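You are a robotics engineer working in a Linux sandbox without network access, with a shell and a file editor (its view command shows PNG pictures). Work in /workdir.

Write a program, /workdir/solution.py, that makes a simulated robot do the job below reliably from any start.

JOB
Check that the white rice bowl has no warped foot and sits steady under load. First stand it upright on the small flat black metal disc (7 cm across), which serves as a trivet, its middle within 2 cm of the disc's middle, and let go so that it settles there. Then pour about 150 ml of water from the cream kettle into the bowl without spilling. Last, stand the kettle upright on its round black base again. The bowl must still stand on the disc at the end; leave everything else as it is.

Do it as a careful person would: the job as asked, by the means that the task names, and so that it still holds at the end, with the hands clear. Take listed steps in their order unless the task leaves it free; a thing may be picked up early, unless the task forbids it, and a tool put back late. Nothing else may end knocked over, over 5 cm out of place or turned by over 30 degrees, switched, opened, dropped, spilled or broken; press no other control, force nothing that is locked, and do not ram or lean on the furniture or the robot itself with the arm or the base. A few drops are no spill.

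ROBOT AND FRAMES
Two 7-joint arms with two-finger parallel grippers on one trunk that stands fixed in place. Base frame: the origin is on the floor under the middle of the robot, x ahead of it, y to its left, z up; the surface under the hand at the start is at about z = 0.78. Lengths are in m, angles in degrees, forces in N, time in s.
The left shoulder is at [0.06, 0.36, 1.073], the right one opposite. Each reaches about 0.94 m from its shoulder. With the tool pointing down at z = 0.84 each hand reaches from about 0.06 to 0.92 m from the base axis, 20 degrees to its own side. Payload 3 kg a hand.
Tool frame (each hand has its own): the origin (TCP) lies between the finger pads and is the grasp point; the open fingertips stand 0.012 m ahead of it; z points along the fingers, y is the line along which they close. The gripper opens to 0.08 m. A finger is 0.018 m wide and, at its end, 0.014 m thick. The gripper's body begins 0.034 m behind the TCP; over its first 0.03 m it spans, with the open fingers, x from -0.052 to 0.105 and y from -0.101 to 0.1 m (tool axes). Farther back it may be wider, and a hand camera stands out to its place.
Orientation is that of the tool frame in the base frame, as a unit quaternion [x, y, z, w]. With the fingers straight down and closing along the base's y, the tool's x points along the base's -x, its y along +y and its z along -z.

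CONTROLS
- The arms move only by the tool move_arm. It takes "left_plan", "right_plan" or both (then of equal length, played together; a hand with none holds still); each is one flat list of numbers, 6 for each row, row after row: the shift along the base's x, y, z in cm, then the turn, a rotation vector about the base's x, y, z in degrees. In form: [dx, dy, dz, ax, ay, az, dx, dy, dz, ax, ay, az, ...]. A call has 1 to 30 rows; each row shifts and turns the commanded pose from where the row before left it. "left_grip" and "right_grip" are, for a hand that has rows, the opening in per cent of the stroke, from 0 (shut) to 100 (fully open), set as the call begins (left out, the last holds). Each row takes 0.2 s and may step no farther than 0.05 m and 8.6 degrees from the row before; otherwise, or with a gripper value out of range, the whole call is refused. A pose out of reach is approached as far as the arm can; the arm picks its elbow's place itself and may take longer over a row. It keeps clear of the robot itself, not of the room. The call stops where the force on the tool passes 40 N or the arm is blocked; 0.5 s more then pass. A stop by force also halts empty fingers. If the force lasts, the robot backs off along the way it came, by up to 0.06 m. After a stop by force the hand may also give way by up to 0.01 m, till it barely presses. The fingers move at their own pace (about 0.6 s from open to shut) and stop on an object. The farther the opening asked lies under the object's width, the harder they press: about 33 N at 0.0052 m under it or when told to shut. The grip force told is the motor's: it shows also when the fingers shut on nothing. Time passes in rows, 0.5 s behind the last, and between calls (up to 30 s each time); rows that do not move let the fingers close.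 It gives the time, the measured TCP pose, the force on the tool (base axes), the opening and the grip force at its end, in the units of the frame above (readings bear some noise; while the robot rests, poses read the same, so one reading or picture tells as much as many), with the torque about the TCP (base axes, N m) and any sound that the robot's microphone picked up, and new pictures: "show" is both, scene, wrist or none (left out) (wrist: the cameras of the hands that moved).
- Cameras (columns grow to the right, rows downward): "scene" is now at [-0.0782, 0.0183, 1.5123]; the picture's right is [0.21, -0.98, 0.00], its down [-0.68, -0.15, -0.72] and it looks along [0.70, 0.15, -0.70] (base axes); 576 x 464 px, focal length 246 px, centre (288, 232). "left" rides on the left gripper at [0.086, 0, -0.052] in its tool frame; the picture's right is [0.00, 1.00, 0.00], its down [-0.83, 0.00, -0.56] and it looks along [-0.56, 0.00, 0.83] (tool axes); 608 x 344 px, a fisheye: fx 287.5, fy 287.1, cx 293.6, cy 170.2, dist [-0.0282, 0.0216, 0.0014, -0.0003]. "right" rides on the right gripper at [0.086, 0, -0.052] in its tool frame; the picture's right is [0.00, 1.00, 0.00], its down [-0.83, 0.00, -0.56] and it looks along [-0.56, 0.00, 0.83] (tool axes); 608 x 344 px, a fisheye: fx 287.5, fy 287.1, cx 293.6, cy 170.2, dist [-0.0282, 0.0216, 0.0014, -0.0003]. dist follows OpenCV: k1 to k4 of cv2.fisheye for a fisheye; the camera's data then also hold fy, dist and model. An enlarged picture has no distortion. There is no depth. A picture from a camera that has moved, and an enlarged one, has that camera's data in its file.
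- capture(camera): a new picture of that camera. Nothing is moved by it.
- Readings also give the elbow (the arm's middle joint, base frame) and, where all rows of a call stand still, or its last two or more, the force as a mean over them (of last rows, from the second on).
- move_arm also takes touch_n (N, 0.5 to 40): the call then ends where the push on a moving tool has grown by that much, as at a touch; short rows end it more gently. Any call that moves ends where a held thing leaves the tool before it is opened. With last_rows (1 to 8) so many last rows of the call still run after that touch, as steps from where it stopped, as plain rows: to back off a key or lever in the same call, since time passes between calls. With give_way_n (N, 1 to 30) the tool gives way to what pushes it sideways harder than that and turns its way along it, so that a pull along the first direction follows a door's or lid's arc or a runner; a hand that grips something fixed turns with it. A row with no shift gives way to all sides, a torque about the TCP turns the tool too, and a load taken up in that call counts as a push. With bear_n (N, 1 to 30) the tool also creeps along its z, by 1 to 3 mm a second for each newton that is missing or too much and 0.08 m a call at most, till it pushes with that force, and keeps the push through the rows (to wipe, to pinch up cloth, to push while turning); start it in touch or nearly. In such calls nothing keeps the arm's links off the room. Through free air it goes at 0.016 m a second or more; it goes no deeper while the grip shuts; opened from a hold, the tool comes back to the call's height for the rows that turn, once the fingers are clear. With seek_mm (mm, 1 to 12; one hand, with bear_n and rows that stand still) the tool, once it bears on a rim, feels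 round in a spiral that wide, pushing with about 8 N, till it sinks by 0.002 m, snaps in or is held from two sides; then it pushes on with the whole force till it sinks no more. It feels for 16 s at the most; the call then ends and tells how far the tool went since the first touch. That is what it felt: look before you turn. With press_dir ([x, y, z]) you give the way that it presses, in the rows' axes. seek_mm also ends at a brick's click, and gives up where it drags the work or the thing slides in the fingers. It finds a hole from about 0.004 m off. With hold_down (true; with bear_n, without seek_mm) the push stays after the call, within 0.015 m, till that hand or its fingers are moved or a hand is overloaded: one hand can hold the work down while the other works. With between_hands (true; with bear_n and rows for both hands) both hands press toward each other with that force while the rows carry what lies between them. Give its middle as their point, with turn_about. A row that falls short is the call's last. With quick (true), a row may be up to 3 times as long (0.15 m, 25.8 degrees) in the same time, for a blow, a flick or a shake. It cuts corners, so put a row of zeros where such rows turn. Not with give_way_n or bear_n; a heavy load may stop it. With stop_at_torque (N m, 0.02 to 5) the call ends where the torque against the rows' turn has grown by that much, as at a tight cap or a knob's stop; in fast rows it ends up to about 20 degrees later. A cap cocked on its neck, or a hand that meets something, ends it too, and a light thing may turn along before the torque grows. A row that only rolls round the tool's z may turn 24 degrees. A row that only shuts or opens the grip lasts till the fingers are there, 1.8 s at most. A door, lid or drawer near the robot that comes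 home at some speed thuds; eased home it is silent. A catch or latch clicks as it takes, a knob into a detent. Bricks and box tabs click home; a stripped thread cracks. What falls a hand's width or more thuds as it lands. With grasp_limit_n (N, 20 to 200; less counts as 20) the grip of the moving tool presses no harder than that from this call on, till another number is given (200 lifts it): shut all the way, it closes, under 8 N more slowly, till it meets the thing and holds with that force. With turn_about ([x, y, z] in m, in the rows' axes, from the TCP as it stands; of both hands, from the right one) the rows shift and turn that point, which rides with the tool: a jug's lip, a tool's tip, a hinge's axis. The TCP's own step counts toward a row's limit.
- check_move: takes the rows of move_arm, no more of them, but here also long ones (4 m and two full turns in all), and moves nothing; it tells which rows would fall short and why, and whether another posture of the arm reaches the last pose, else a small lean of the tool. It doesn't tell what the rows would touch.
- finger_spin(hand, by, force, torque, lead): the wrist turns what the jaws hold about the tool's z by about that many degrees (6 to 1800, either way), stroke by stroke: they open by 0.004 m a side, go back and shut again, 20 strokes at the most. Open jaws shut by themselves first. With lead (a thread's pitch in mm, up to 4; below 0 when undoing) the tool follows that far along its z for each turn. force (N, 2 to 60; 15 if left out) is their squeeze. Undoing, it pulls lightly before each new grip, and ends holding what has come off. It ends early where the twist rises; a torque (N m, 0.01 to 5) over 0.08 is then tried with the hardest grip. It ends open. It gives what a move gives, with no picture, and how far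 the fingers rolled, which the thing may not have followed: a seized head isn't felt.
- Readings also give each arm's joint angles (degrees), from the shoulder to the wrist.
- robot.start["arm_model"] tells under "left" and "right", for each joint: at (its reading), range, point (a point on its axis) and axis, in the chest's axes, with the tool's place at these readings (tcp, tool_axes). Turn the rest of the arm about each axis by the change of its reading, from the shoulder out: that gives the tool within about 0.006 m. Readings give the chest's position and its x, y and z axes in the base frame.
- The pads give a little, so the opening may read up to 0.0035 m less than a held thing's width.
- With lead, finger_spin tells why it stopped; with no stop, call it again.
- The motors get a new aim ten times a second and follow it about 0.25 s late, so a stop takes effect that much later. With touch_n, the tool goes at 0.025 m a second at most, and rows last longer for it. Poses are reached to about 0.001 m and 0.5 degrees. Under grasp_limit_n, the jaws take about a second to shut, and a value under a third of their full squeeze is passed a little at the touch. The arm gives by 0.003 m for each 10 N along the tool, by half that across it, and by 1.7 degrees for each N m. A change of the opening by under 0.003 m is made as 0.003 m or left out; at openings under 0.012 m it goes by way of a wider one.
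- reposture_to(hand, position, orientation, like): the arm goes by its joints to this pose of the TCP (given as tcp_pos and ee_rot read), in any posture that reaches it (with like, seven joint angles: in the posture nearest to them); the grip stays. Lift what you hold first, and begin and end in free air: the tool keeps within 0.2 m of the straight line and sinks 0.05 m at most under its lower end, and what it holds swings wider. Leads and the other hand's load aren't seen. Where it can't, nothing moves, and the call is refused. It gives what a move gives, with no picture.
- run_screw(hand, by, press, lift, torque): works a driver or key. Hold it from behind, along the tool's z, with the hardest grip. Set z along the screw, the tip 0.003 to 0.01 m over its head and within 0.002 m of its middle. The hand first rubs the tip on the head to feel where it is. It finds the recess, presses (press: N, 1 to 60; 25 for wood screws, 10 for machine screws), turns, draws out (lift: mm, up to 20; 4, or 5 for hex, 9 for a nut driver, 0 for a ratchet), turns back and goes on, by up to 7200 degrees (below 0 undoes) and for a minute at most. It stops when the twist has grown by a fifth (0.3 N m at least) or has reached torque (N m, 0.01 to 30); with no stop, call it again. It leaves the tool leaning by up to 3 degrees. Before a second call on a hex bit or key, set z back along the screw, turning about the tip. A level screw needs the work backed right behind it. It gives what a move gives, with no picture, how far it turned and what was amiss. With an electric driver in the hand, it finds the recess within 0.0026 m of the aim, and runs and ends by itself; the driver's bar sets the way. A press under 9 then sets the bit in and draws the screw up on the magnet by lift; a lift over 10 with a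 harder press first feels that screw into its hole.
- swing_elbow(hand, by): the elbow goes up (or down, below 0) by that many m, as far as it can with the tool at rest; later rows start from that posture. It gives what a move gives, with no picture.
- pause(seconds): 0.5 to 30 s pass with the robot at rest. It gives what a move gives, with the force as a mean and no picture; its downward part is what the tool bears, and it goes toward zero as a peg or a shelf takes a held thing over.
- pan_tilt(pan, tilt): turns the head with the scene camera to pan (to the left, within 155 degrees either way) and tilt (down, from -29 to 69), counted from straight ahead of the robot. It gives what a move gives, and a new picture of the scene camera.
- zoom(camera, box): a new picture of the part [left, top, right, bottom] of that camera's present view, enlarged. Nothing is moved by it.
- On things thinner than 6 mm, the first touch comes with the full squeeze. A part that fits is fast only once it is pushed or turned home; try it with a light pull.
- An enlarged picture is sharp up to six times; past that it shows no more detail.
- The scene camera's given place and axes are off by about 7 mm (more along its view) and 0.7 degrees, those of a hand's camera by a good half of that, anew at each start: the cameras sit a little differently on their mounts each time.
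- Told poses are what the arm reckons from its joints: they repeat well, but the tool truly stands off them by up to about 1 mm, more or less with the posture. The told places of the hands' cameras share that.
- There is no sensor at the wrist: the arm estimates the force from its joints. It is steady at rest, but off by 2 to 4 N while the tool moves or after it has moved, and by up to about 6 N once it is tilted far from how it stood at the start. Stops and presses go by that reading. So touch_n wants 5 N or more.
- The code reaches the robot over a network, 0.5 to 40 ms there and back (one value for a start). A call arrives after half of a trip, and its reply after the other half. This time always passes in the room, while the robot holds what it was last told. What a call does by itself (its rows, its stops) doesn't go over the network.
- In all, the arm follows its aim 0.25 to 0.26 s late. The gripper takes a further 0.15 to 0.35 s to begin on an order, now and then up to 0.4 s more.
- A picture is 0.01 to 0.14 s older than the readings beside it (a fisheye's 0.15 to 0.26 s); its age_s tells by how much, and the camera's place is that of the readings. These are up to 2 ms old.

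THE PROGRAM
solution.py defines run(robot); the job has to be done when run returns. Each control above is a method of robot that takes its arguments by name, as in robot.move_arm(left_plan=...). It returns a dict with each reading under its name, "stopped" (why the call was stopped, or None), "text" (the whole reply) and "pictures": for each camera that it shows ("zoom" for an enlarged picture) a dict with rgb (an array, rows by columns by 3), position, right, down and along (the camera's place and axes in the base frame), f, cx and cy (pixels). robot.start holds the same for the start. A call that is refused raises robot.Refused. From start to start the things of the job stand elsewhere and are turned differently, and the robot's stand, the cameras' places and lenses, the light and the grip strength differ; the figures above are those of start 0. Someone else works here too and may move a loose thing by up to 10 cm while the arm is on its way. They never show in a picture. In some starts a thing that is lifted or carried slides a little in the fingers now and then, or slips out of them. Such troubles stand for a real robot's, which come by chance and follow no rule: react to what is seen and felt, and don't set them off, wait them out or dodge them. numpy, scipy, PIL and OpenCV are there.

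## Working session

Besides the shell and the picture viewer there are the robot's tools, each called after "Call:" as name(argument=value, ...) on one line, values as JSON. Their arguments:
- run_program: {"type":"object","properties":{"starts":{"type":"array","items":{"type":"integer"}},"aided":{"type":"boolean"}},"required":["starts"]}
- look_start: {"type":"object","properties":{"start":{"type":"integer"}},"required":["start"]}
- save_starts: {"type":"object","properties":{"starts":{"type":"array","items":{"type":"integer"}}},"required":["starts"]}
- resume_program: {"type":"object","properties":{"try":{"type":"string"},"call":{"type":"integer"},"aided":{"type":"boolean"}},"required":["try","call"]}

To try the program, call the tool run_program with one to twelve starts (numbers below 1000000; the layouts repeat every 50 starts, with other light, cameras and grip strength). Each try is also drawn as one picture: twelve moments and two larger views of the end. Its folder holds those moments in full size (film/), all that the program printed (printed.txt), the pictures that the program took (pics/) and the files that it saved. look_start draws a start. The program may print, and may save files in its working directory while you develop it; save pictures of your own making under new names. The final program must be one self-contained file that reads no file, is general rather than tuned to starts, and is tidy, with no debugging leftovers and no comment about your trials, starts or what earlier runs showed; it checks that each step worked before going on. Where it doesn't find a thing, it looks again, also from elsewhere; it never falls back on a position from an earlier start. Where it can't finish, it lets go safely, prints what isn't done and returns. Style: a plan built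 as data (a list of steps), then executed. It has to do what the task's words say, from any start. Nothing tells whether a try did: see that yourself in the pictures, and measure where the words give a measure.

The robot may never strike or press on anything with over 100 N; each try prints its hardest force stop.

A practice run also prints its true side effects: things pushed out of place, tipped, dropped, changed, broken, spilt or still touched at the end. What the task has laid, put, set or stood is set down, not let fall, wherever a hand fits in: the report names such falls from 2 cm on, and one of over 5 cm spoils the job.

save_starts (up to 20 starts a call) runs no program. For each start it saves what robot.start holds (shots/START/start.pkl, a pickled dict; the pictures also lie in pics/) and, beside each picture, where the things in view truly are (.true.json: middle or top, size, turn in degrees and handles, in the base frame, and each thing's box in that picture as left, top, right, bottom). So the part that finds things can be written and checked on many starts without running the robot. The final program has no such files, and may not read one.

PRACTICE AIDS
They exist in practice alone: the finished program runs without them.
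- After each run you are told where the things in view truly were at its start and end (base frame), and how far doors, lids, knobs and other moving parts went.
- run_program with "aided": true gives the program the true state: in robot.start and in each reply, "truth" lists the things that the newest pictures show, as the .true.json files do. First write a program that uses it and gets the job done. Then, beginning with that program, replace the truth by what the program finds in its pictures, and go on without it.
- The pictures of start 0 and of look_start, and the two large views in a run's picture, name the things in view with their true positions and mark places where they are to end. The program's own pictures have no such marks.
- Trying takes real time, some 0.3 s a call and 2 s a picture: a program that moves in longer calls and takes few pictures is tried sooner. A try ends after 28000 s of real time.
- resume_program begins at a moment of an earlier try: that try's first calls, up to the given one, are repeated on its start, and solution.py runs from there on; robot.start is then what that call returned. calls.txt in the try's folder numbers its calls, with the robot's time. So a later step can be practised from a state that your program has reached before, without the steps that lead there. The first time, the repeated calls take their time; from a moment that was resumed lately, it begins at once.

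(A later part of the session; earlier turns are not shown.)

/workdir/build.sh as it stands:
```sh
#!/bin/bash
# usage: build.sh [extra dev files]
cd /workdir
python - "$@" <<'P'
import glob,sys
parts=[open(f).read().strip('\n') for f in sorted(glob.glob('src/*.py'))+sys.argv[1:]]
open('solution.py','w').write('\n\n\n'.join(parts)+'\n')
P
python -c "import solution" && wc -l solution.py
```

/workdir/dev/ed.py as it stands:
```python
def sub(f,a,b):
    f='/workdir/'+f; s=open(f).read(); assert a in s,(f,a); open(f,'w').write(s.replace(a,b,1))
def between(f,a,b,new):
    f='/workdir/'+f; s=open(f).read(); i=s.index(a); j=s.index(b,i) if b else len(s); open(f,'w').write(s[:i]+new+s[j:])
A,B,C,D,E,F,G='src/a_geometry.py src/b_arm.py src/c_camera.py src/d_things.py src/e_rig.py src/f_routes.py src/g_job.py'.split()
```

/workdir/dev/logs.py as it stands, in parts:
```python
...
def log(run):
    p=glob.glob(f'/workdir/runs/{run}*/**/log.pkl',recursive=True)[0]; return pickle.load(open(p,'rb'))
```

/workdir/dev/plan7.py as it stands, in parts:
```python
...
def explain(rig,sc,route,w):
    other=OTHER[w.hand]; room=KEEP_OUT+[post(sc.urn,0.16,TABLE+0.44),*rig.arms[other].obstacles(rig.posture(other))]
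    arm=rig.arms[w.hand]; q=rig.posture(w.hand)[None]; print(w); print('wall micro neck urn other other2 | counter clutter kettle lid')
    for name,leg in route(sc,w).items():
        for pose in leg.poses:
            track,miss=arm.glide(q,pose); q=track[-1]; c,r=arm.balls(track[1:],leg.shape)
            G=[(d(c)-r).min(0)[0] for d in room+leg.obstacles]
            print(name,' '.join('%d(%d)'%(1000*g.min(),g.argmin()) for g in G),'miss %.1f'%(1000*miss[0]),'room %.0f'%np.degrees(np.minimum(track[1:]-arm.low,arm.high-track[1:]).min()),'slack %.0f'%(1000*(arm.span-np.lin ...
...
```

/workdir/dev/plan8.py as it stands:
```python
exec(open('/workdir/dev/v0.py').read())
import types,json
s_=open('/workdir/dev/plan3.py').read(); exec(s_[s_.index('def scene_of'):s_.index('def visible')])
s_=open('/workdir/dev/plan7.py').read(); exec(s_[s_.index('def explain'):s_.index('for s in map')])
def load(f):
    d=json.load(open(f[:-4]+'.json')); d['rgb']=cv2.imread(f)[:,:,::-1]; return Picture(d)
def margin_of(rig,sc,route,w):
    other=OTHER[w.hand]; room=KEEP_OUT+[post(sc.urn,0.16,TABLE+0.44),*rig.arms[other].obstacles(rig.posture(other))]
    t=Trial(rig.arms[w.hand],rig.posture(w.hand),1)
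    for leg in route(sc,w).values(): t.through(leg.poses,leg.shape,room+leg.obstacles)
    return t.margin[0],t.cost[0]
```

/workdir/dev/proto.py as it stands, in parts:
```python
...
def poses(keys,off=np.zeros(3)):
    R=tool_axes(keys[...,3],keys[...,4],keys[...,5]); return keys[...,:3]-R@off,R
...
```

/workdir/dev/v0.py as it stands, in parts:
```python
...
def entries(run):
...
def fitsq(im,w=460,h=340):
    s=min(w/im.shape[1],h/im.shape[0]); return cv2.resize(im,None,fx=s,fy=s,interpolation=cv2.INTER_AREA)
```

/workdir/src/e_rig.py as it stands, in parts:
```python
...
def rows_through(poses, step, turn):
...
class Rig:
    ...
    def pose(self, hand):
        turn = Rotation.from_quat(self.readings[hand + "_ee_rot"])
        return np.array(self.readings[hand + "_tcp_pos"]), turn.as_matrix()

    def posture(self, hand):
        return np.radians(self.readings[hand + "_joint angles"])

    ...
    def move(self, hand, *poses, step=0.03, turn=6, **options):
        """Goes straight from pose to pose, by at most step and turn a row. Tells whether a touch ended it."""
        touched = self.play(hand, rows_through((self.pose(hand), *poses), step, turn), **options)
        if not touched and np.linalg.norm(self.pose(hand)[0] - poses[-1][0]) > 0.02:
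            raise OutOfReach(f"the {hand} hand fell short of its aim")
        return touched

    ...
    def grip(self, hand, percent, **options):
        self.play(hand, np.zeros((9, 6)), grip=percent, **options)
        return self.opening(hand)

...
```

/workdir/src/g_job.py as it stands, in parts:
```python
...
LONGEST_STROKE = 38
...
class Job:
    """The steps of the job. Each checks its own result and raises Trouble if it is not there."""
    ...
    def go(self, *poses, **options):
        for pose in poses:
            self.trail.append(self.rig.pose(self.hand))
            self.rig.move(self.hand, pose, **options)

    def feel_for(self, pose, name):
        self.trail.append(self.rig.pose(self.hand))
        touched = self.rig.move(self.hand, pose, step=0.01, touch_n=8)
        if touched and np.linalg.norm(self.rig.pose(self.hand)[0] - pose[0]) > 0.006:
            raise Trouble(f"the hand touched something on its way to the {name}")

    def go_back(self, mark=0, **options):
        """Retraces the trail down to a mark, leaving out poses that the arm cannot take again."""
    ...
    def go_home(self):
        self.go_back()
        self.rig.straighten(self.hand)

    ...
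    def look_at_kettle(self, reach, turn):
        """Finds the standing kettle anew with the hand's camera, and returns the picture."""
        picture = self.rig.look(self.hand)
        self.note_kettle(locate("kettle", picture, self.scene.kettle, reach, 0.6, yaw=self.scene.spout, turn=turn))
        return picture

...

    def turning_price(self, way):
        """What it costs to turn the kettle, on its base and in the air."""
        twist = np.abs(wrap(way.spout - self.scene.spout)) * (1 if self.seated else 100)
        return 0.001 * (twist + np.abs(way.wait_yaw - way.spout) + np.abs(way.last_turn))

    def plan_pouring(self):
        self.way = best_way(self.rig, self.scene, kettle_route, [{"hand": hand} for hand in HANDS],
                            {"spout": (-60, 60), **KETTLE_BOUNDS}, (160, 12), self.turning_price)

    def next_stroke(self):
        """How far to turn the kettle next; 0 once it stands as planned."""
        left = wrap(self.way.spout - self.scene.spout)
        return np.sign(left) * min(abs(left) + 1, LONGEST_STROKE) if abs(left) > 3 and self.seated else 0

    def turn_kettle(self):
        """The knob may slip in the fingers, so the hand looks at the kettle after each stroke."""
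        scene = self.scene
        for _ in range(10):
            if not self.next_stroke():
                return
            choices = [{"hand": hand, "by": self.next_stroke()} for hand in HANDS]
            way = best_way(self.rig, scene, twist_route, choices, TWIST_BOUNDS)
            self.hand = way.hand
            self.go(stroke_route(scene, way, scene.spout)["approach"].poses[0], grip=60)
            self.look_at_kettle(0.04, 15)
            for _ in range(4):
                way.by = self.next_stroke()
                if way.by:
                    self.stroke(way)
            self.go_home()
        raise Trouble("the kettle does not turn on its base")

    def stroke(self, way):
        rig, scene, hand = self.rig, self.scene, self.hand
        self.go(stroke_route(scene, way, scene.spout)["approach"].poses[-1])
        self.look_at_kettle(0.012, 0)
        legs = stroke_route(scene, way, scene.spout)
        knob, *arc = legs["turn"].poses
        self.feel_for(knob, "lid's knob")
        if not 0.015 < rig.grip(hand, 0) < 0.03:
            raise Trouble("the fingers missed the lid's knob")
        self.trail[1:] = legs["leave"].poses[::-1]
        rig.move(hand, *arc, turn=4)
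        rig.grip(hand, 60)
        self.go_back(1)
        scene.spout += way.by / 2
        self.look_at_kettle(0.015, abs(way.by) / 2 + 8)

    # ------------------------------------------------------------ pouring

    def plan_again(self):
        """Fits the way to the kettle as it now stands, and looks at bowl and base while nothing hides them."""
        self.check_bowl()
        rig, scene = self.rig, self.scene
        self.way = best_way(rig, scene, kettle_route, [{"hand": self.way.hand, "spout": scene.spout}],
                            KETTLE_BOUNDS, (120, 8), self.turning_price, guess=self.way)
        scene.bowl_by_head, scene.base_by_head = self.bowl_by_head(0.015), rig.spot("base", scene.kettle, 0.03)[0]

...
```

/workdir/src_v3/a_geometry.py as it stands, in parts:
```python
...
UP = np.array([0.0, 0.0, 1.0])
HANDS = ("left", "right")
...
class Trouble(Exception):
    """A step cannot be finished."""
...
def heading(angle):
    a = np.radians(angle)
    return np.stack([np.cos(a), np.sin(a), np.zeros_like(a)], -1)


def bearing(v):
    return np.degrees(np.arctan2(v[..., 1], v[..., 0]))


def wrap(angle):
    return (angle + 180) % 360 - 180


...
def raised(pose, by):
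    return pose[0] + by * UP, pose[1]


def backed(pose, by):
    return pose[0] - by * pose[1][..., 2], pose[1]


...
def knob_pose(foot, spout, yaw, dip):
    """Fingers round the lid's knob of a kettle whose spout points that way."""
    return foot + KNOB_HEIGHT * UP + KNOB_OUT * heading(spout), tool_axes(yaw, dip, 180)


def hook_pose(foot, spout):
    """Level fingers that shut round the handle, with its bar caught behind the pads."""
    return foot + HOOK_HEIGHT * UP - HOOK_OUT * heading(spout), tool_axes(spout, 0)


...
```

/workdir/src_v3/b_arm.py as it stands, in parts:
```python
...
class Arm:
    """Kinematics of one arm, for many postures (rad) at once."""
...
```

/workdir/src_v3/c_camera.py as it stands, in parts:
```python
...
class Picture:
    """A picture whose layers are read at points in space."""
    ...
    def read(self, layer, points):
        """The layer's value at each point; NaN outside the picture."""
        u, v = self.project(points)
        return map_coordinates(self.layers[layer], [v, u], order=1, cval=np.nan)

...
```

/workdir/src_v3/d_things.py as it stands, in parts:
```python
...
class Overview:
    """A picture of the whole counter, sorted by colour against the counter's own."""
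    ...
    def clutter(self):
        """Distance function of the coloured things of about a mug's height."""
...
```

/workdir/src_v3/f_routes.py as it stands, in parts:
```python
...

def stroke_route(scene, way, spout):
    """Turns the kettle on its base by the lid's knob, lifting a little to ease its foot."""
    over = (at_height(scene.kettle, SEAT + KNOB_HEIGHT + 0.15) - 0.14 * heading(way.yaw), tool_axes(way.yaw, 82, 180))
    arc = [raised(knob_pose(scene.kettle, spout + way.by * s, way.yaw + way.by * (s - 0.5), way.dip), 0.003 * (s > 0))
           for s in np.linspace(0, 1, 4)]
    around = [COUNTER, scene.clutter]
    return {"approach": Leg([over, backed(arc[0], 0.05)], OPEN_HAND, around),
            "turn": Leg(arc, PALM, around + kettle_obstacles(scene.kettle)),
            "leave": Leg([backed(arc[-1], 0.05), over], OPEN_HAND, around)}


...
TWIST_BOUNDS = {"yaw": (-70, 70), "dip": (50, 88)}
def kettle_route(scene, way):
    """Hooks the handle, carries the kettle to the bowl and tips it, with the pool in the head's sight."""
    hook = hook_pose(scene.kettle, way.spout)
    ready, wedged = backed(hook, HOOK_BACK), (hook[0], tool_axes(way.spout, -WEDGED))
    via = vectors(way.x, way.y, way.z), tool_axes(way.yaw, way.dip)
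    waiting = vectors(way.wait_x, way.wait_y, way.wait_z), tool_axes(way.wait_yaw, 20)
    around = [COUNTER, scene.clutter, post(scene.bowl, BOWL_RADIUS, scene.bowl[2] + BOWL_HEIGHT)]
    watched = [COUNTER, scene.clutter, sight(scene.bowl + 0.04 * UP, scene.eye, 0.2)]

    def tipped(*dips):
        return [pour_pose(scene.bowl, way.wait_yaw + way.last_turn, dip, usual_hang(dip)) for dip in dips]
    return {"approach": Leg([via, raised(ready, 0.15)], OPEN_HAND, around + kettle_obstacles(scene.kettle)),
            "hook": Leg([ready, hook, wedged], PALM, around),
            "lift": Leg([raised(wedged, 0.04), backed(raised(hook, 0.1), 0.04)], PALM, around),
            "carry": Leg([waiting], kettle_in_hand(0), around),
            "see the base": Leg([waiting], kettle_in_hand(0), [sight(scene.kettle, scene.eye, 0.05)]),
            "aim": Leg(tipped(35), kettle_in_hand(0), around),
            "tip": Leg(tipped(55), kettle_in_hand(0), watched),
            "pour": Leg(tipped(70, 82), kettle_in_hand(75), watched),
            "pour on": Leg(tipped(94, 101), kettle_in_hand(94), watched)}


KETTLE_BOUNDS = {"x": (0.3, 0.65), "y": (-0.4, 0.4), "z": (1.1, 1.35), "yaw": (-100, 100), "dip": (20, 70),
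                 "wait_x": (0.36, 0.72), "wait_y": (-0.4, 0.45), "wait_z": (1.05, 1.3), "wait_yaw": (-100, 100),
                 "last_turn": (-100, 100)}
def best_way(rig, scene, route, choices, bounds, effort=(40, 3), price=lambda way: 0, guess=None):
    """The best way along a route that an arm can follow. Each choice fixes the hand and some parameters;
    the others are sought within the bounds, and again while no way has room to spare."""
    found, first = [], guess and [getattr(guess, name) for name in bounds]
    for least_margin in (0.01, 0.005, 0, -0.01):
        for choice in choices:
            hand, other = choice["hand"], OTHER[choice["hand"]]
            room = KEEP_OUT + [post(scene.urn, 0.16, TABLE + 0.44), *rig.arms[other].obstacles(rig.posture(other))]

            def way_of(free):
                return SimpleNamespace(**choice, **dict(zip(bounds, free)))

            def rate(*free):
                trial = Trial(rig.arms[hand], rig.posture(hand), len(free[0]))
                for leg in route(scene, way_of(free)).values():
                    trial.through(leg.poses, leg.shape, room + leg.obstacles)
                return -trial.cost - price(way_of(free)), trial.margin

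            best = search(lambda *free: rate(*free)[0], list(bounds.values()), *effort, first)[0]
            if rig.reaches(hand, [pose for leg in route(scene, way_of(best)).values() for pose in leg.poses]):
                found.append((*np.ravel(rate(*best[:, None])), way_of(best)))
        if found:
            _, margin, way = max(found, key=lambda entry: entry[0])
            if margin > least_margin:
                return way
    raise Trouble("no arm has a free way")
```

View /workdir/runs/054_start213/film.png

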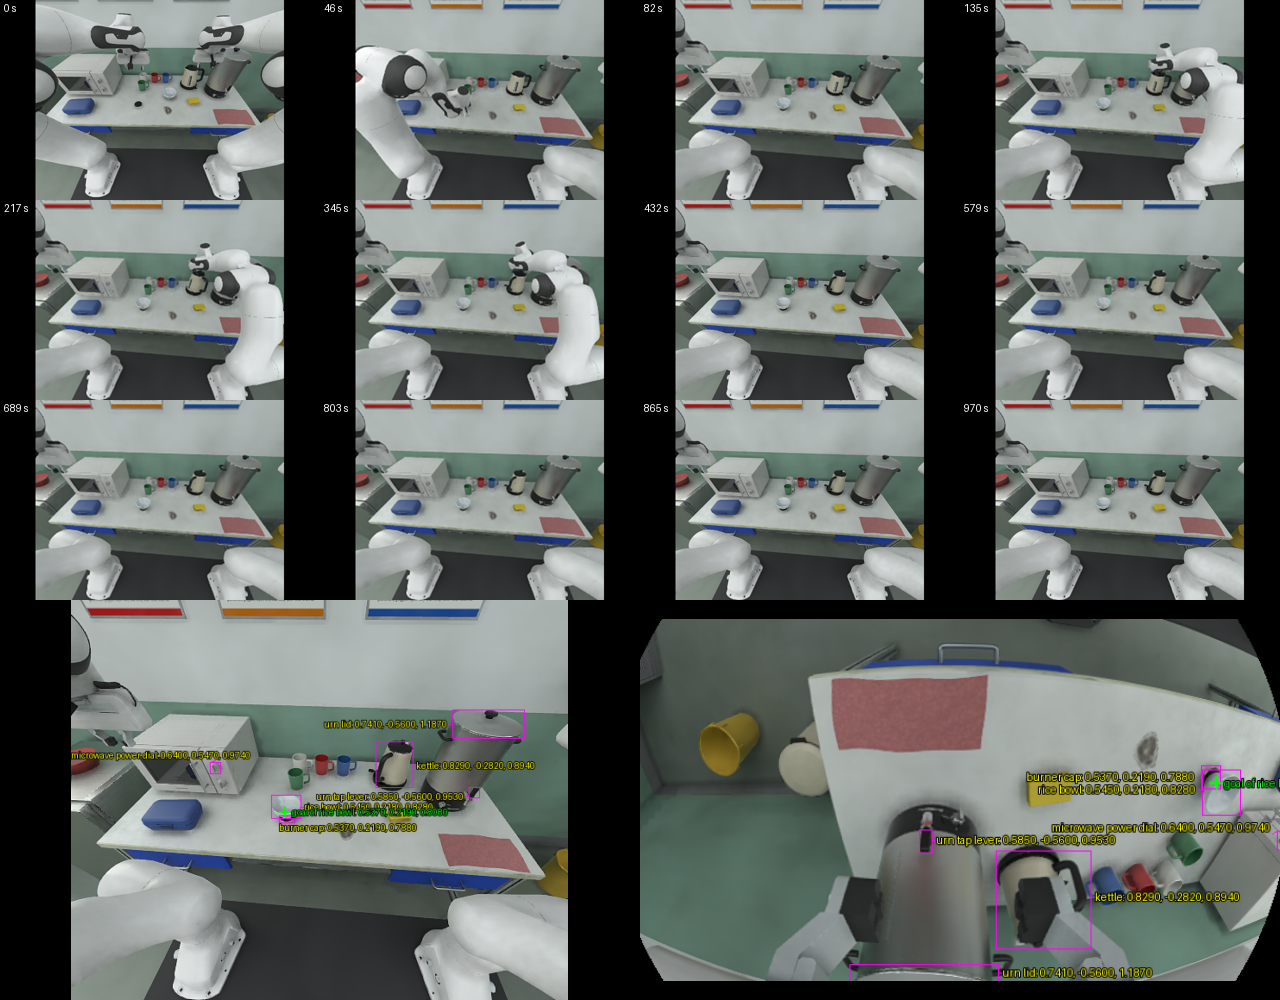

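```bash
cd /workdir; cat > dev/x14.py <<'P'
# dumps the scene and postures at each planning
PLANS=[]
_bw=best_way
def best_way(rig,scene,route,choices,bounds,*a,**k):
    sc={n:v for n,v in vars(scene).items() if n!='clutter'}
    d=dict(route=route.__name__,scene=sc,q={h:rig.posture(h) for h in HANDS},choices=choices,checks=[],head=dict(rig.head.data),err=rig.head_error)
    PLANS.append(d); _r=rig.reaches
    def reaches(hand,poses):
        rows=rows_through((rig.pose(hand),*poses),np.inf,np.inf)
        try: t=rig.robot.check_move(**{hand+"_plan":np.ravel(rows).tolist()})["text"]
        except rig.robot.Refused as x: t='fall short REFUSED '+str(x)
        d['checks'].append((hand,poses,t)); return "fall short" not in t
    rig.reaches=reaches
    try:
        d['way']=dict(vars(w:=_bw(rig,scene,route,choices,bounds,*a,**k))); return w
    finally:
        del rig.reaches
        import pickle; pickle.dump(PLANS,open('plans.pkl','wb'))
ATTEMPTS=2
STOP_AT='lift_kettle'
P
./build.sh dev/x14.py dev/shim.py
```

```text
1405 solution.py
```

Call:
run_program(starts=[213])

```text
start 213: the program ran to its end; ended at 343 s after 153 calls; force stops 0; side effects: none; picture: runs/055_start213/film.png
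truly, at the start (base frame, m): rice bowl middle [0.654, -0.075, 0.812], turned -124.0 degrees; burner cap middle [0.537, 0.219, 0.788], turned 61.0 degrees; kettle middle [0.84, -0.325, 0.894], turned -90.0 degrees; kettle lid middle [0.841, -0.297, 0.995], turned to -0.0 degrees (shut 0.0, open 82.0); urn lid middle [0.741, -0.56, 1.187], turned -90.0 degrees; urn tap lever middle [0.585, -0.56, 0.953], turned to 0.0 degrees (shut 0.0, open 60.0); sponge middle [0.58, -0.3, 0.795]; kettle switch middle [0.743, -0.349, 0.818], turned to -0.0 degrees (shut 0.0, open 14.0); urn heat dial middle [0.632, -0.5, 0.831], turned to 180.0 degrees (shut 180.0, open 0.0); urn middle [0.715, -0.56, 0.975], turned -90.0 degrees; mug middle [0.763, 0.19, 0.828], turned -80.0 degrees; microwave power dial middle [0.64, 0.547, 0.974], turned to 180.0 degrees (shut 0.0, open 180.0); kettle base middle [0.84, -0.294, 0.791], turned -90.0 degrees
truly, at the end (base frame, m): rice bowl middle [0.544, 0.217, 0.828], turned -104.0 degrees; burner cap middle [0.537, 0.219, 0.788], turned 61.0 degrees; kettle middle [0.828, -0.274, 0.894], turned 131.0 degrees; urn tap lever middle [0.585, -0.56, 0.953], turned to 0.0 degrees (shut 0.0, open 60.0); urn lid middle [0.741, -0.56, 1.187], turned -90.0 degrees; microwave power dial middle [0.64, 0.547, 0.974], turned to 180.0 degrees (shut 0.0, open 180.0)
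truly, parts that move: kettle lid turns from 0 (shut) to 82 (open) degrees: -0 at the start, -0 to 2.6 on the way, -0 at the end; urn tap lever turns from 0 (shut) to 60 (open) degrees: 0 at the start, 0 to 0 on the way, 0 at the end; kettle switch turns from 0 (shut) to 14 (open) degrees: -0 at the start, -0 to -0 on the way, 0 at the end; urn heat dial turns from 180 (shut) to 0 (open) degrees: 180 at the start, 180 to 180 on the way, 180 at the end; microwave power dial turns from 0 (shut) to 180 (open) degrees: 180 at the start, 180 to 180 on the way, 180 at the end; microwave timer dial turns from 0 (shut) to 300 (open) degrees: -0 at the start, -0 to -0 on the way, -0 at the end
end t 324.0 calls 153
```

```bash
cd /workdir; export OMP_NUM_THREADS=1; cat dev/tw.py | head -30; cat dev/logs.py; cat > /tmp/e.py <<'P'
exec(open('/workdir/dev/plan8.py').read())
G=log(sys.argv[1]) if 0 else pickle.load(open('/workdir/runs/055_start213/log.pkl','rb'))
for n in G['notes']: print(n)
for e in G['log']:
    if e['tag']=='kettle' and e['result'][2]>0.3:
        p,R,q=e['result']; print(e['call'],e['line'],p.round(4),round(float(bearing(R[:,0])),1),round(q,2))
P
python /tmp/e.py
```

```text
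exec(open('/workdir/dev/an.py').read())
for pat in sys.argv[1:]:
  for d in sorted(glob.glob(f'/workdir/runs/{pat}*')):
    R=fits(os.path.basename(d))
    if not R: continue
    K=[e for e in R if 'turn_kettle' in e['line'] and e['tag']=='kettle' and np.count_nonzero(e['spans'])==3]
    y=[bearing(e['result'][1][:,0]) for e in K]
    g=[max(e['rd'][h+'_gripper_force'] for h in HANDS) for e in R if 'over_disc' in e['line']]
    f=[min(e['rd'][h+'_ft_force'][2] for h in HANDS) for e in R if 'lift_kettle/look_at_load' in e['line']]
    N=[n for n in log(R[0]['run'])['notes'] if len(n)==4 and n[1][0]=='t']
    print(R[0]['run'],'grip',g[:1],'Fz',f[:1],[int(x) for x,e in zip(np.round(wrap(np.diff(y))),K[1:]) if 'stroke' in e['line']],[(n[2][0],round(n[3][1]),round(n[3][2])) for n in N])
import pickle,glob,numpy as np,cv2
def log(run):
    p=glob.glob(f'/workdir/runs/{run}*/**/log.pkl',recursive=True)[0]; return pickle.load(open(p,'rb'))
(0, 'clear_view', 0.0)
(2, 'survey', 6.8)
(6, 'pick_bowl', 7.8)
(10, 'bowl_route', 'left', [-90.0, 6.97, 24.81, 0.05])
(18, 'carry_bowl', 28.1)
(24, 'place_bowl', 35.5)
(35, 'survey', 54.3)
(38, 'check_bowl', 55.6)
(38, 'plan_pouring', 55.6)
(46, 'kettle_route', 'left', [-50.97, 0.35, 0.15, 1.3, -97.35, 41.19, 0.49, 0.3, 1.24, -87.65, 20.7])
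(46, 'turn_kettle', 55.6)
(48, 'twist_route', 'right', [-38.0, -42.06, 65.62])
(87, 'twist_route', 'right', [-38.0, -40.87, 64.44])
(124, 'twist_route', 'right', [-19.81, -51.83, 65.88])
(144, 'survey', 323.0)
(147, 'plan_again', 324.0)
(151, 'kettle_route', 'left', [-48.58, 0.44, 0.4, 1.3, -82.61, 70.0, 0.59, 0.31, 1.24, -92.08, 24.34])
(153, 'lift_kettle', 324.0)
6 survey/find [ 0.8363 -0.2938  0.7876] -14.4 0.47
6 survey/find [ 0.8391 -0.2956  0.7856] 90.5 0.61
6 survey/find [ 0.8391 -0.2956  0.7856] 90.5 0.61
6 survey/find [ 0.8364 -0.2938  0.7876] 167.1 0.35
6 survey/find [ 0.8363 -0.2935  0.7878] -143.3 0.4
6 survey/find [ 0.8365 -0.2938  0.7876] -58.4 0.36
38 survey/find [ 0.8349 -0.2867  0.7991] -14.3 0.45
38 survey/find [ 0.8372 -0.2887  0.7974] 90.5 0.6
38 survey/find [ 0.8372 -0.2887  0.7974] 90.5 0.6
38 survey/find [ 0.8345 -0.2865  0.7994] 167.2 0.35
38 survey/find [ 0.8344 -0.2863  0.7995] -143.3 0.4
38 survey/find [ 0.8348 -0.2865  0.7992] -58.0 0.35
50 turn_kettle/look_at_kettle [ 0.8402 -0.2956  0.796 ] 90.0 0.5
52 turn_kettle/stroke/look_at_kettle [ 0.841 -0.294  0.796] 90.0 0.35
58 turn_kettle/stroke/look_at_kettle [ 0.8456 -0.2956  0.796 ] 81.0 0.64
60 turn_kettle/stroke/look_at_kettle [ 0.8458 -0.2939  0.796 ] 81.0 0.53
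66 turn_kettle/stroke/look_at_kettle [ 0.8484 -0.2925  0.796 ] 74.9 0.64
68 turn_kettle/stroke/look_at_kettle [ 0.8487 -0.2914  0.796 ] 74.9 0.51
74 turn_kettle/stroke/look_at_kettle [ 0.8501 -0.2913  0.796 ] 62.5 0.62
76 turn_kettle/stroke/look_at_kettle [ 0.8503 -0.2908  0.796 ] 62.5 0.49
82 turn_kettle/stroke/look_at_kettle [ 0.8515 -0.292   0.796 ] 40.7 0.61
89 turn_kettle/look_at_kettle [ 0.8515 -0.2915  0.796 ] 40.8 0.61
91 turn_kettle/stroke/look_at_kettle [ 0.8522 -0.2913  0.796 ] 40.8 0.37
97 turn_kettle/stroke/look_at_kettle [ 0.8517 -0.2931  0.796 ] 21.7 0.67
99 turn_kettle/stroke/look_at_kettle [ 0.8524 -0.2918  0.796 ] 21.7 0.33
105 turn_kettle/stroke/look_at_kettle [ 0.8507 -0.2943  0.796 ] -6.5 0.56
107 turn_kettle/stroke/look_at_kettle [ 0.8525 -0.2926  0.796 ] -6.5 0.34
113 turn_kettle/stroke/look_at_kettle [ 0.85   -0.2955  0.796 ] -26.5 0.56
115 turn_kettle/stroke/look_at_kettle [ 0.8512 -0.2944  0.796 ] -26.5 0.33
121 turn_kettle/stroke/look_at_kettle [ 0.8482 -0.2973  0.796 ] -32.2 0.58
126 turn_kettle/look_at_kettle [ 0.8486 -0.2979  0.796 ] -30.9 0.59
128 turn_kettle/stroke/look_at_kettle [ 0.8498 -0.2971  0.796 ] -30.9 0.32
134 turn_kettle/stroke/look_at_kettle [ 0.849  -0.2994  0.796 ] -47.7 0.58
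142 turn_kettle/stroke/look_at_kettle [ 0.8491 -0.2996  0.796 ] -48.0 0.57
147 survey/find [ 0.8421 -0.2905  0.7998] 11.8 0.35
147 survey/find [ 0.8455 -0.2917  0.7976] 68.7 0.32
147 survey/find [ 0.8455 -0.2914  0.7976] 119.0 0.31
147 survey/find [ 0.8447 -0.2914  0.7983] -179.1 0.31
147 survey/find [ 0.844  -0.2912  0.7987] -99.1 0.32
147 survey/find [ 0.8472 -0.2927  0.7966] -48.6 0.53
```

```bash
cd /workdir; export OMP_NUM_THREADS=1; cat > /tmp/e.py <<'P'
exec(open('/workdir/dev/plan8.py').read())
PL=pickle.load(open('/workdir/runs/055_start213/plans.pkl','rb')); st=pickle.load(open('/workdir/runs/055_start213/log.pkl','rb'))['start']
d=[x for x in PL if x['route']=='kettle_route'][0]
sc=types.SimpleNamespace(**d['scene']); sc.clutter=Overview(Picture(d['head'],d['err'])).clutter()
rig=types.SimpleNamespace(arms={h:Arm(st,h) for h in HANDS},posture=lambda h:d['q'][h],reaches=lambda *a:True)
job=types.SimpleNamespace(scene=sc,seated=True); print(sc.kettle,sc.urn,sc.bowl)
print([ (c[0],c[2][:300]) for c in d['checks']])
import inspect
src=inspect.getsource(best_way) if 0 else open('/workdir/src/f_routes.py').read(); exec(src[src.index('def best_way'):].replace('(0.01, 0.005, 0, -0.01)','(0.01,-1)'))
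for h in HANDS:
    w=best_way(rig,sc,kettle_route,[{"hand":h}],{"spout":(-60,60),**KETTLE_BOUNDS},(200,16),lambda w:Job.turning_price(job,w))
    print(margin_of(rig,sc,kettle_route,w)); explain(rig,sc,kettle_route,w)
P
python /tmp/e.py
```

```text
[ 0.8392 -0.2893  0.796 ] [ 0.7547 -0.5533  0.78  ] [0.5378 0.2198 0.7983]
[('left', 'every row is in reach'), ('right', 'right hand would fall short: row 10 (row 10: the arm would meet the other arm; short by 0.008 m and 0.0 degrees; another posture of the arm reaches the last pose)'), ('left', 'every row is in reach'), ('right', 'right hand would fall short: row 10 (row 10: the arm would meet the other arm; short by 0.006 m and 0.0 degrees; another posture of the arm reaches the last pose)'), ('left', 'every row is in reach'), ('right', 'right hand would fall short: row 10 (row 10: the arm would meet the other arm; short by 0.004 m and 0.0 degrees; another posture of the arm reaches the last pose)'), ('left', 'every row is in reach'), ('right', 'right hand would fall short: row 10 (row 10: the arm would meet the other arm; short by 0.006 m and 0.0 degrees; another posture of the arm reaches the last pose)')]
(np.float64(-0.0007293746519027502), np.float64(2.6106188526505067))
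namespace(hand='left', spout=np.float64(-50.98576271801937), x=np.float64(0.3054680247534327), y=np.float64(-0.06433657959855692), z=np.float64(1.234593951298972), yaw=np.float64(-98.92516521998795), dip=np.float64(23.204265123266662), wait_x=np.float64(0.5703470471444362), wait_y=np.float64(0.26352219324678317), wait_z=np.float64(1.234997291561324), wait_yaw=np.float64(-70.51635274704951), last_turn=np.float64(3.9036566731577893))
wall micro neck urn other other2 | counter clutter kettle lid
approach 550(14) 341(23) 145(1) 457(16) 326(21) 286(23) 427(14) 411(23) 383(14) 453(16) 502(16) miss 0.1 room 31 slack 247
approach 201(16) 300(2) 136(1) 207(23) 335(21) 298(23) 190(14) 167(16) 189(11) 77(22) 119(22) miss 0.2 room 14 slack 78
hook 201(16) 257(2) 315(1) 230(20) 481(20) 452(1) 41(14) 75(16) 101(11) miss 0.0 room 14 slack 73
hook 154(16) 263(2) 300(1) 162(20) 502(5) 380(1) 41(14) 53(16) 135(11) miss 1.0 room 15 slack 6
hook 153(16) 279(2) 311(1) 161(20) 525(5) 393(1) 21(14) 51(16) 133(7) miss 0.6 room 19 slack 10
lift 153(16) 274(2) 314(1) 161(20) 511(5) 402(1) 61(14) 64(16) 164(7) miss 0.1 room 19 slack 15
lift 166(16) 268(2) 316(1) 180(20) 478(10) 425(1) 100(14) 86(16) 168(11) miss 0.4 room 16 slack 33
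carry 114(29) 171(14) 163(0) 111(37) 481(20) 485(20) 114(26) 50(24) 163(11) miss 0.5 room 22 slack 91
see the base 296(24) 171(14) 163(0) 487(27) 482(1) 520(1) 279(23) miss 0.0 room 45 slack 264
aim 327(29) 44(24) 138(0) 531(27) 475(1) 514(1) 78(26) 143(24) 44(26) miss 0.0 room 24 slack 297
tip 403(29) 45(24) 118(0) 652(25) 446(1) 485(1) 70(26) 148(24) 57(37) miss 0.1 room 24 slack 370
pour 397(29) 44(24) 107(0) 641(25) 425(1) 464(1) 72(26) 161(24) 53(37) miss 0.0 room 25 slack 360
pour 399(29) 44(24) 103(0) 639(25) 412(1) 449(1) 86(26) 159(29) 58(35) miss 0.1 room 27 slack 339
pour on 397(16) 44(24) 99(0) 638(25) 402(1) 438(1) 85(26) 158(29) 47(1) miss 0.0 room 19 slack 325
pour on 386(16) 47(24) 99(1) 627(9) 399(1) 435(1) 104(26) 154(29) 41(1) miss 0.0 room 12 slack 301
(np.float64(-0.047796574467338114), np.float64(16.400083472115327))
namespace(hand='right', spout=np.float64(-54.17773243369305), x=np.float64(0.36908984775004006), y=np.float64(0.08468454385862147), z=np.float64(1.1961578921898561), yaw=np.float64(-40.53585875003721), dip=np.float64(23.209182021263445), wait_x=np.float64(0.42406166382400995), wait_y=np.float64(0.1776346988213674), wait_z=np.float64(1.2078907587910734), wait_yaw=np.float64(-22.62721157697554), last_turn=np.float64(1.447018387583071))
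wall micro neck urn other other2 | counter clutter kettle lid
approach 542(16) 382(16) 118(6) 241(16) 177(11) 150(11) 389(14) 338(0) 337(22) 418(22) 463(22) miss 0.1 room 41 slack 146
approach 188(16) 371(11) 163(2) 213(23) 194(11) 174(11) 191(14) 161(16) 185(11) 77(22) 119(22) miss 0.1 room 61 slack 115
hook 188(16) 411(11) 306(2) 239(20) 500(10) 448(2) 41(14) 62(16) 94(11) miss 0.0 room 45 slack 96
hook 144(16) 441(11) 337(2) 170(20) 554(5) 461(2) 41(14) 45(16) 130(11) miss 0.0 room 44 slack 91
hook 143(16) 474(11) 344(2) 169(20) 558(2) 457(2) 21(14) 42(16) 165(11) miss 0.0 room 40 slack 83
lift 143(16) 474(11) 338(2) 169(20) 557(2) 463(2) 61(14) 57(16) 169(11) miss 0.0 room 46 slack 93
lift 155(16) 439(11) 316(2) 188(20) 529(5) 469(2) 100(14) 79(16) 164(11) miss 0.0 room 51 slack 103
carry 122(29) 244(24) 162(2) 108(37) 132(11) 142(9) 111(26) 56(24) 153(28) miss 0.1 room 63 slack 114
see the base 377(27) 244(24) 162(2) 413(1) 132(11) 142(9) 85(1) miss 0.0 room 65 slack 114
aim 398(27) 214(29) 137(2) 414(1) 127(11) -3(9) 78(26) 219(24) 49(26) miss 0.0 room 46 slack 58
tip 450(25) 211(23) 163(2) 382(0) 91(11) 37(9) 70(26) 204(27) -47(7) miss 0.0 room 47 slack 61
pour 439(29) 208(23) 203(2) 354(0) 78(11) 95(14) 72(26) 196(27) -26(7) miss 0.0 room 47 slack 60
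pour 438(25) 206(16) 248(2) 326(0) 99(11) 164(32) 86(26) 193(25) -4(23) miss 0.1 room 45 slack 55
pour on 436(25) 202(16) 269(2) 305(0) 124(11) 165(32) 85(26) 192(25) -4(23) miss 0.0 room 43 slack 51
pour on 428(25) 195(16) 281(2) 293(0) 155(14) 174(32) 104(26) 184(25) -3(23) miss 0.0 room 39 slack 41
```

```bash
cd /workdir; export OMP_NUM_THREADS=1; cat > /tmp/e.py <<'P'
exec(open('/workdir/dev/plan8.py').read())
E=entries('055_start213') if 0 else pickle.load(open('/workdir/runs/055_start213/log.pkl','rb'))['log']
ims=[]
for e in E:
    if e['tag']=='base': print(e['call'],e['line'],e['result'][0],e['result'][2]); ims.append(fitsq(np.asarray(e['pic']['rgb'])[:,:,::-1],608,400))
    if e['tag']=='kettle' and e['call'] in(50,82,142): ims.append(np.asarray(e['pic']['rgb'])[:,:,::-1])
H=max(i.shape[0] for i in ims); ims=[cv2.copyMakeBorder(i,0,H-i.shape[0],0,608-i.shape[1],cv2.BORDER_CONSTANT) for i in ims]
cv2.imwrite('/tmp/a.png',np.vstack([np.hstack(ims[:2]),np.hstack(ims[2:4])]))
P
python /tmp/e.py; grep -h -o "kettle base middle[^;]*" -r runs/*/printed.txt | head
```

```text
153 plan_again [ 0.8454 -0.2882  0.7987] 0.4971501940772647
```

View /tmp/a.png

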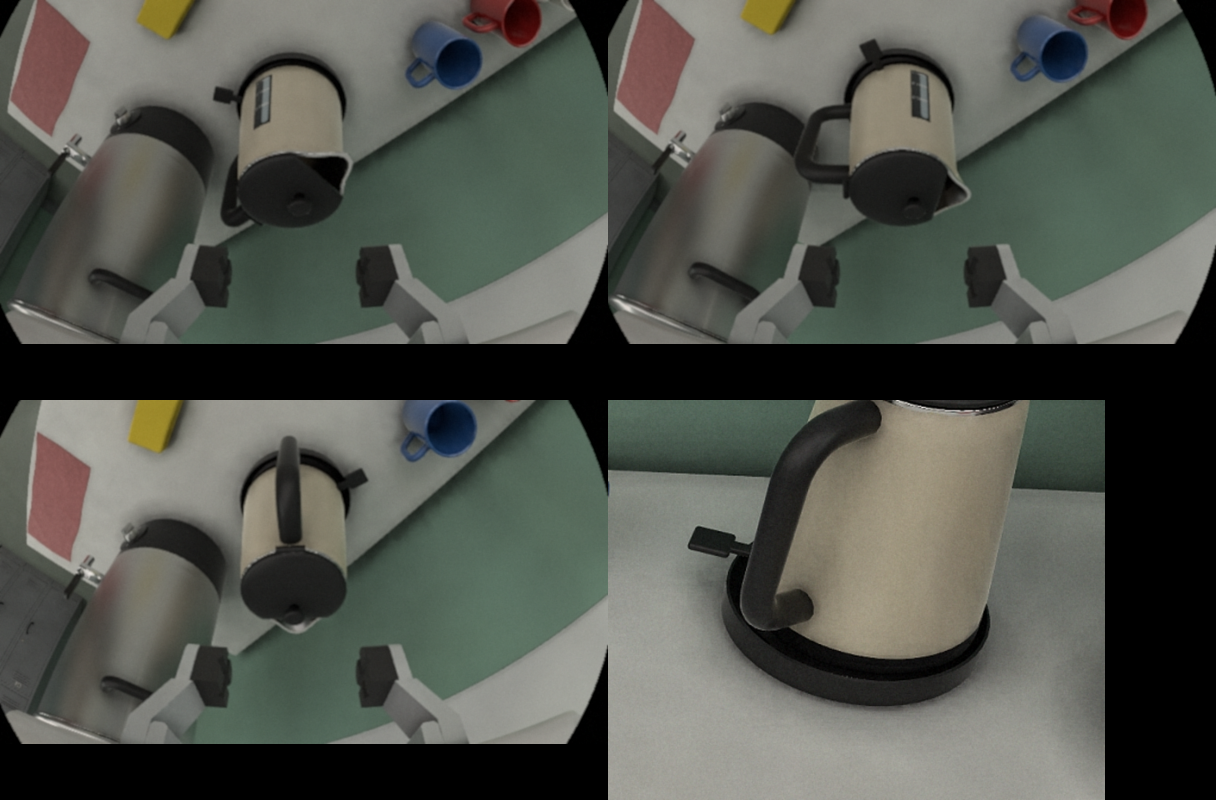

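```bash
cd /workdir; cp -r src src_v4; python - <<'P'
exec(open('dev/ed.py').read())
sub(F,'''def stroke_route(scene, way, spout):
    """Turns the kettle on its base by the lid's knob, lifting a little to ease its foot."""
''','''def stroke_route(scene, way, spout, shift=0):
    """Turns and shifts the standing kettle by the lid's knob, lifting a little to ease its foot."""
''')
sub(F,'''    arc = [raised(knob_pose(scene.kettle, spout + way.by * s, way.yaw + way.by * (s - 0.5), way.dip), 0.003 * (s > 0))
           for s in np.linspace(0, 1, 4)]
''','''    arc = [knob_pose(scene.kettle + s * shift + 0.003 * (s > 0) * UP, spout + way.by * s,
                     way.yaw + way.by * (s - 0.5), way.dip) for s in np.linspace(0, 1, 4)]
''')
sub(F,'''    hook = hook_pose(scene.kettle, way.spout)
''','''    hook = backed(hook_pose(scene.kettle, way.spout), np.asarray(way.nearer)[..., None])
''')
between(G,'    def turning_price(self, way):','    # ------------------------------------------------------------ pouring','''    def turning_price(self, way):
        """What it costs to turn the standing kettle and draw it nearer, and to turn it in the air."""
        standing = 0.001 * np.abs(wrap(way.spout - self.scene.spout)) + 100 * way.nearer
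        in_air = 0.001 * (np.abs(way.wait_yaw - way.spout) + np.abs(way.last_turn))
        return standing * (1 if self.seated else 100) + in_air

    def plan_pouring(self):
        """Also settles how the kettle is to stand: if it is barely in reach, a little nearer than now."""
        bounds = {"spout": (-60, 60), "nearer": (0, 0.015), **KETTLE_BOUNDS}
        way = self.way = best_way(self.rig, self.scene, kettle_route, [{"hand": hand} for hand in HANDS],
                                  bounds, (160, 12), self.turning_price)
        way.place = self.scene.kettle - way.nearer * heading(way.spout)

    def kettle_amiss(self):
        too_far = (self.scene.kettle - self.way.place) @ heading(self.way.spout) > 0.006
        return self.seated and (too_far or abs(wrap(self.way.spout - self.scene.spout)) > 3)

    def next_turn(self):
        left = wrap(self.way.spout - self.scene.spout)
        return np.sign(left) * min(abs(left) + 1, LONGEST_STROKE)

    def turn_kettle(self):
        """The knob may slip in the fingers, so the hand looks at the kettle after each stroke."""
        scene = self.scene
        for _ in range(10):
            if not self.kettle_amiss():
                return
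            choices = [{"hand": hand, "by": self.next_turn()} for hand in HANDS]
            way = best_way(self.rig, scene, twist_route, choices, TWIST_BOUNDS)
            self.hand, shift = way.hand, self.way.place - scene.kettle
            self.go(stroke_route(scene, way, scene.spout)["approach"].poses[0], grip=60)
            self.look_at_kettle(0.04, 15)
            self.way.place = scene.kettle + shift
            for _ in range(4):
                if self.kettle_amiss():
                    way.by = self.next_turn()
                    self.stroke(way)
            self.go_home()
        raise Trouble("the kettle does not turn on its base")

    def stroke(self, way):
        """A slipping knob makes the kettle wander, so each stroke also steers it toward its place."""
        rig, scene, hand = self.rig, self.scene, self.hand
        self.go(stroke_route(scene, way, scene.spout)["approach"].poses[-1])
        self.look_at_kettle(0.012, 0)
        legs = stroke_route(scene, way, scene.spout, np.clip(self.way.place - scene.kettle, -0.005, 0.005))
        knob, *arc = legs["turn"].poses
        self.feel_for(knob, "lid's knob")
        if not 0.015 < rig.grip(hand, 0) < 0.03:
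            raise Trouble("the fingers missed the lid's knob")
        self.trail[1:] = legs["leave"].poses[::-1]
        rig.move(hand, *arc, turn=4)
        rig.grip(hand, 60)
        self.go_back(1)
        scene.spout += way.by / 2
        self.look_at_kettle(0.015, abs(way.by) / 2 + 8)

''')
sub(G,'''        self.way = best_way(rig, scene, kettle_route, [{"hand": self.way.hand, "spout": scene.spout}],
''','''        self.way = best_way(rig, scene, kettle_route, [{"hand": self.way.hand, "spout": scene.spout, "nearer": 0}],
''')
P
awk 'length>120' src/*.py; ./build.sh dev/shim.py; cat > dev/kt.py <<'P'
exec(open('/workdir/dev/v0.py').read())
import os
for pat in sys.argv[1:]:
  for d in sorted(glob.glob(f'/workdir/runs/{pat}*')):
    G=log(os.path.basename(d)); print(os.path.basename(d),[(n[2][0],n[3][:2]) for n in G['notes'] if len(n)==4 and n[1][0]=='k'])
    K=[e for e in G['log'] if e['tag']=='kettle' and ('turn_kettle' in e['line'] and np.count_nonzero(e['spans'])==3 or e['line'] in('lift_kettle/look_at_kettle','return_kettle/look_at_kettle'))]
    p0=K[0]['result'][0]
    print('  ',p0[:2],' '.join('%s%d(%d,%d)'%(e['line'][0],bearing(e['result'][1][:,0]),*(1000*(e['result'][0]-p0))[:2]) for e in K))
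    print('   base',[(1000*(e['result'][0]-p0))[:2].round().tolist() for e in G['log'] if e['tag']=='base' and e['pic'].get('model')=='fisheye'])
P
```

```text
1392 solution.py
```

Call:
run_program(starts=[213,233,263])

```text
start 213: the program ran to its end; ended at 674 s after 343 calls; force stops 0; side effects: none; picture: runs/056_start213/film.png
truly, at the start (base frame, m): rice bowl middle [0.654, -0.075, 0.812], turned -124.0 degrees; burner cap middle [0.537, 0.219, 0.788], turned 61.0 degrees; kettle middle [0.84, -0.325, 0.894], turned -90.0 degrees; kettle lid middle [0.841, -0.297, 0.995], turned to -0.0 degrees (shut 0.0, open 82.0); urn lid middle [0.741, -0.56, 1.187], turned -90.0 degrees; urn tap lever middle [0.585, -0.56, 0.953], turned to 0.0 degrees (shut 0.0, open 60.0); sponge middle [0.58, -0.3, 0.795]; kettle switch middle [0.743, -0.349, 0.818], turned to -0.0 degrees (shut 0.0, open 14.0); urn heat dial middle [0.632, -0.5, 0.831], turned to 180.0 degrees (shut 180.0, open 0.0); urn middle [0.715, -0.56, 0.975], turned -90.0 degrees; mug middle [0.763, 0.19, 0.828], turned -80.0 degrees; microwave power dial middle [0.64, 0.547, 0.974], turned to 180.0 degrees (shut 0.0, open 180.0); kettle base middle [0.84, -0.294, 0.791], turned -90.0 degrees
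truly, at the end (base frame, m): rice bowl middle [0.544, 0.218, 0.828], turned -105.0 degrees; burner cap middle [0.537, 0.219, 0.788], turned 61.0 degrees; kettle middle [0.824, -0.272, 0.894], turned 135.0 degrees; urn tap lever middle [0.585, -0.56, 0.953], turned to 0.0 degrees (shut 0.0, open 60.0); urn lid middle [0.741, -0.56, 1.187], turned -90.0 degrees; microwave power dial middle [0.64, 0.547, 0.974], turned to 180.0 degrees (shut 0.0, open 180.0)
truly, parts that move: kettle lid turns from 0 (shut) to 82 (open) degrees: -0 at the start, -0 to 3.2 on the way, -0 at the end; urn tap lever turns from 0 (shut) to 60 (open) degrees: 0 at the start, 0 to 0 on the way, 0 at the end; kettle switch turns from 0 (shut) to 14 (open) degrees: -0 at the start, -0 to -0 on the way, 0 at the end; urn heat dial turns from 180 (shut) to 0 (open) degrees: 180 at the start, 180 to 180 on the way, 180 at the end; microwave power dial turns from 0 (shut) to 180 (open) degrees: 180 at the start, 180 to 180 on the way, 180 at the end; microwave timer dial turns from 0 (shut) to 300 (open) degrees: -0 at the start, -0 to -0 on the way, -0 at the end; lunch box lid turns from 0 (shut) to 105 (open) degrees: -0 at the start, -0 to -0 on the way, -0 at the end; microwave door turns from 0 (shut) to 100 (open) degrees: 0 at the start, 0 to 0 on the way, 0 at the end
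seat touch [-3.1]; Done: the bowl stands on the disc with about 147 ml, the kettle on its base.
end t 674.0 calls 343

start 233: the program ran to its end; ended at 305 s after 191 calls; force stops 0; side effects: none; picture: runs/056_start233/film.png
truly, at the start (base frame, m): rice bowl middle [0.678, 0.018, 0.812], turned -163.0 degrees; burner cap middle [0.503, -0.146, 0.788], turned -138.0 degrees; kettle middle [0.84, -0.311, 0.894], turned -90.0 degrees; urn tap lever middle [0.585, -0.56, 0.953], turned to 0.0 degrees (shut 0.0, open 60.0); urn heat dial middle [0.632, -0.5, 0.831], turned to 180.0 degrees (shut 180.0, open 0.0); sponge middle [0.58, -0.3, 0.795]; kettle lid middle [0.841, -0.283, 0.995], turned to -0.0 degrees (shut 0.0, open 82.0); kettle switch middle [0.743, -0.335, 0.818], turned to -0.0 degrees (shut 0.0, open 14.0); urn middle [0.715, -0.56, 0.975], turned -90.0 degrees; mug middle [0.763, 0.204, 0.828], turned -80.0 degrees; tea towel middle [0.421, -0.603, 0.781], its own corners [[0.341, -0.45, 0.782], [0.339, -0.746, 0.781], [0.492, -0.753, 0.781], [0.494, -0.457, 0.782]], 100% lying open; tea table right drawer middle [0.466, -0.48, 0.666], slid to 0.0 (shut 0.0, open 0.32); kettle base middle [0.84, -0.28, 0.791], turned -90.0 degrees
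truly, at the end (base frame, m): rice bowl middle [0.507, -0.148, 0.828], turned 172.0 degrees; burner cap middle [0.503, -0.146, 0.788], turned -138.0 degrees; kettle middle [0.821, -0.255, 0.894], turned 129.0 degrees; urn tap lever middle [0.585, -0.56, 0.953], turned to 0.0 degrees (shut 0.0, open 60.0); urn lid middle [0.741, -0.56, 1.187], turned -90.0 degrees; microwave power dial middle [0.64, 0.547, 0.974], turned to 180.0 degrees (shut 0.0, open 180.0)
truly, parts that move: urn tap lever turns from 0 (shut) to 60 (open) degrees: 0 at the start, 0 to 0 on the way, 0 at the end; urn heat dial turns from 180 (shut) to 0 (open) degrees: 180 at the start, 180 to 180 on the way, 180 at the end; kettle lid turns from 0 (shut) to 82 (open) degrees: -0 at the start, -0 to 3.5 on the way, -0 at the end; kettle switch turns from 0 (shut) to 14 (open) degrees: -0 at the start, -0 to -0 on the way, 0 at the end; tea table right drawer slides from 0 (shut) to 320 (open) mm: 0 at the start, 0 to 0 on the way, 0 at the end; microwave power dial turns from 0 (shut) to 180 (open) degrees: 180 at the start, 180 to 180 on the way, 180 at the end
seat touch [-9.2]; Done: the bowl stands on the disc with about 141 ml, the kettle on its base.
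end t 304.1 calls 191

start 263: the program ran to its end; ended at 2621 s after 1306 calls; force stops 0; side effects: none; picture: runs/056_start263/film.png
truly, at the start (base frame, m): rice bowl middle [0.654, -0.075, 0.812], turned -124.0 degrees; burner cap middle [0.537, 0.219, 0.788], turned 61.0 degrees; kettle middle [0.84, -0.325, 0.894], turned -90.0 degrees; urn tap lever middle [0.585, -0.56, 0.953], turned to 0.0 degrees (shut 0.0, open 60.0); sponge middle [0.58, -0.3, 0.795]; urn heat dial middle [0.632, -0.5, 0.831], turned to 180.0 degrees (shut 180.0, open 0.0); mug middle [0.763, 0.19, 0.828], turned -80.0 degrees; kettle lid middle [0.841, -0.297, 0.995], turned to -0.0 degrees (shut 0.0, open 82.0); microwave power dial middle [0.64, 0.547, 0.974], turned to 180.0 degrees (shut 0.0, open 180.0); kettle switch middle [0.743, -0.349, 0.818], turned to -0.0 degrees (shut 0.0, open 14.0)
truly, at the end (base frame, m): rice bowl middle [0.546, 0.216, 0.828], turned -109.0 degrees; burner cap middle [0.537, 0.219, 0.788], turned 61.0 degrees; kettle middle [0.812, -0.268, 0.894], turned 126.0 degrees; urn tap lever middle [0.585, -0.56, 0.953], turned to 0.0 degrees (shut 0.0, open 60.0); urn lid middle [0.741, -0.56, 1.187], turned -90.0 degrees; microwave power dial middle [0.64, 0.547, 0.974], turned to 180.0 degrees (shut 0.0, open 180.0)
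truly, parts that move: urn tap lever turns from 0 (shut) to 60 (open) degrees: 0 at the start, 0 to 0 on the way, 0 at the end; urn heat dial turns from 180 (shut) to 0 (open) degrees: 180 at the start, 180 to 180 on the way, 180 at the end; kettle lid turns from 0 (shut) to 82 (open) degrees: -0 at the start, -0 to 2.9 on the way, -0 at the end; microwave power dial turns from 0 (shut) to 180 (open) degrees: 180 at the start, 180 to 180 on the way, 180 at the end; kettle switch turns from 0 (shut) to 14 (open) degrees: -0 at the start, -0 to -0 on the way, 0 at the end; microwave timer dial turns from 0 (shut) to 300 (open) degrees: -0 at the start, -0 to -0 on the way, -0 at the end; lunch box lid turns from 0 (shut) to 105 (open) degrees: -0 at the start, -0 to -0 on the way, -0 at the end; microwave door turns from 0 (shut) to 100 (open) degrees: 0 at the start, 0 to 0 on the way, 0 at the end
Could not turn the kettle's handle toward that hand: the kettle does not turn on its base.
Could not turn the kettle's handle toward that hand: the kettle does not turn on its base.
Could not turn the kettle's handle toward that hand: the kettle does not turn on its base.
seat touch [-1.2]; Done: the bowl stands on the disc with about 152 ml, the kettle on its base.
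end t 2620.4 calls 1306
```

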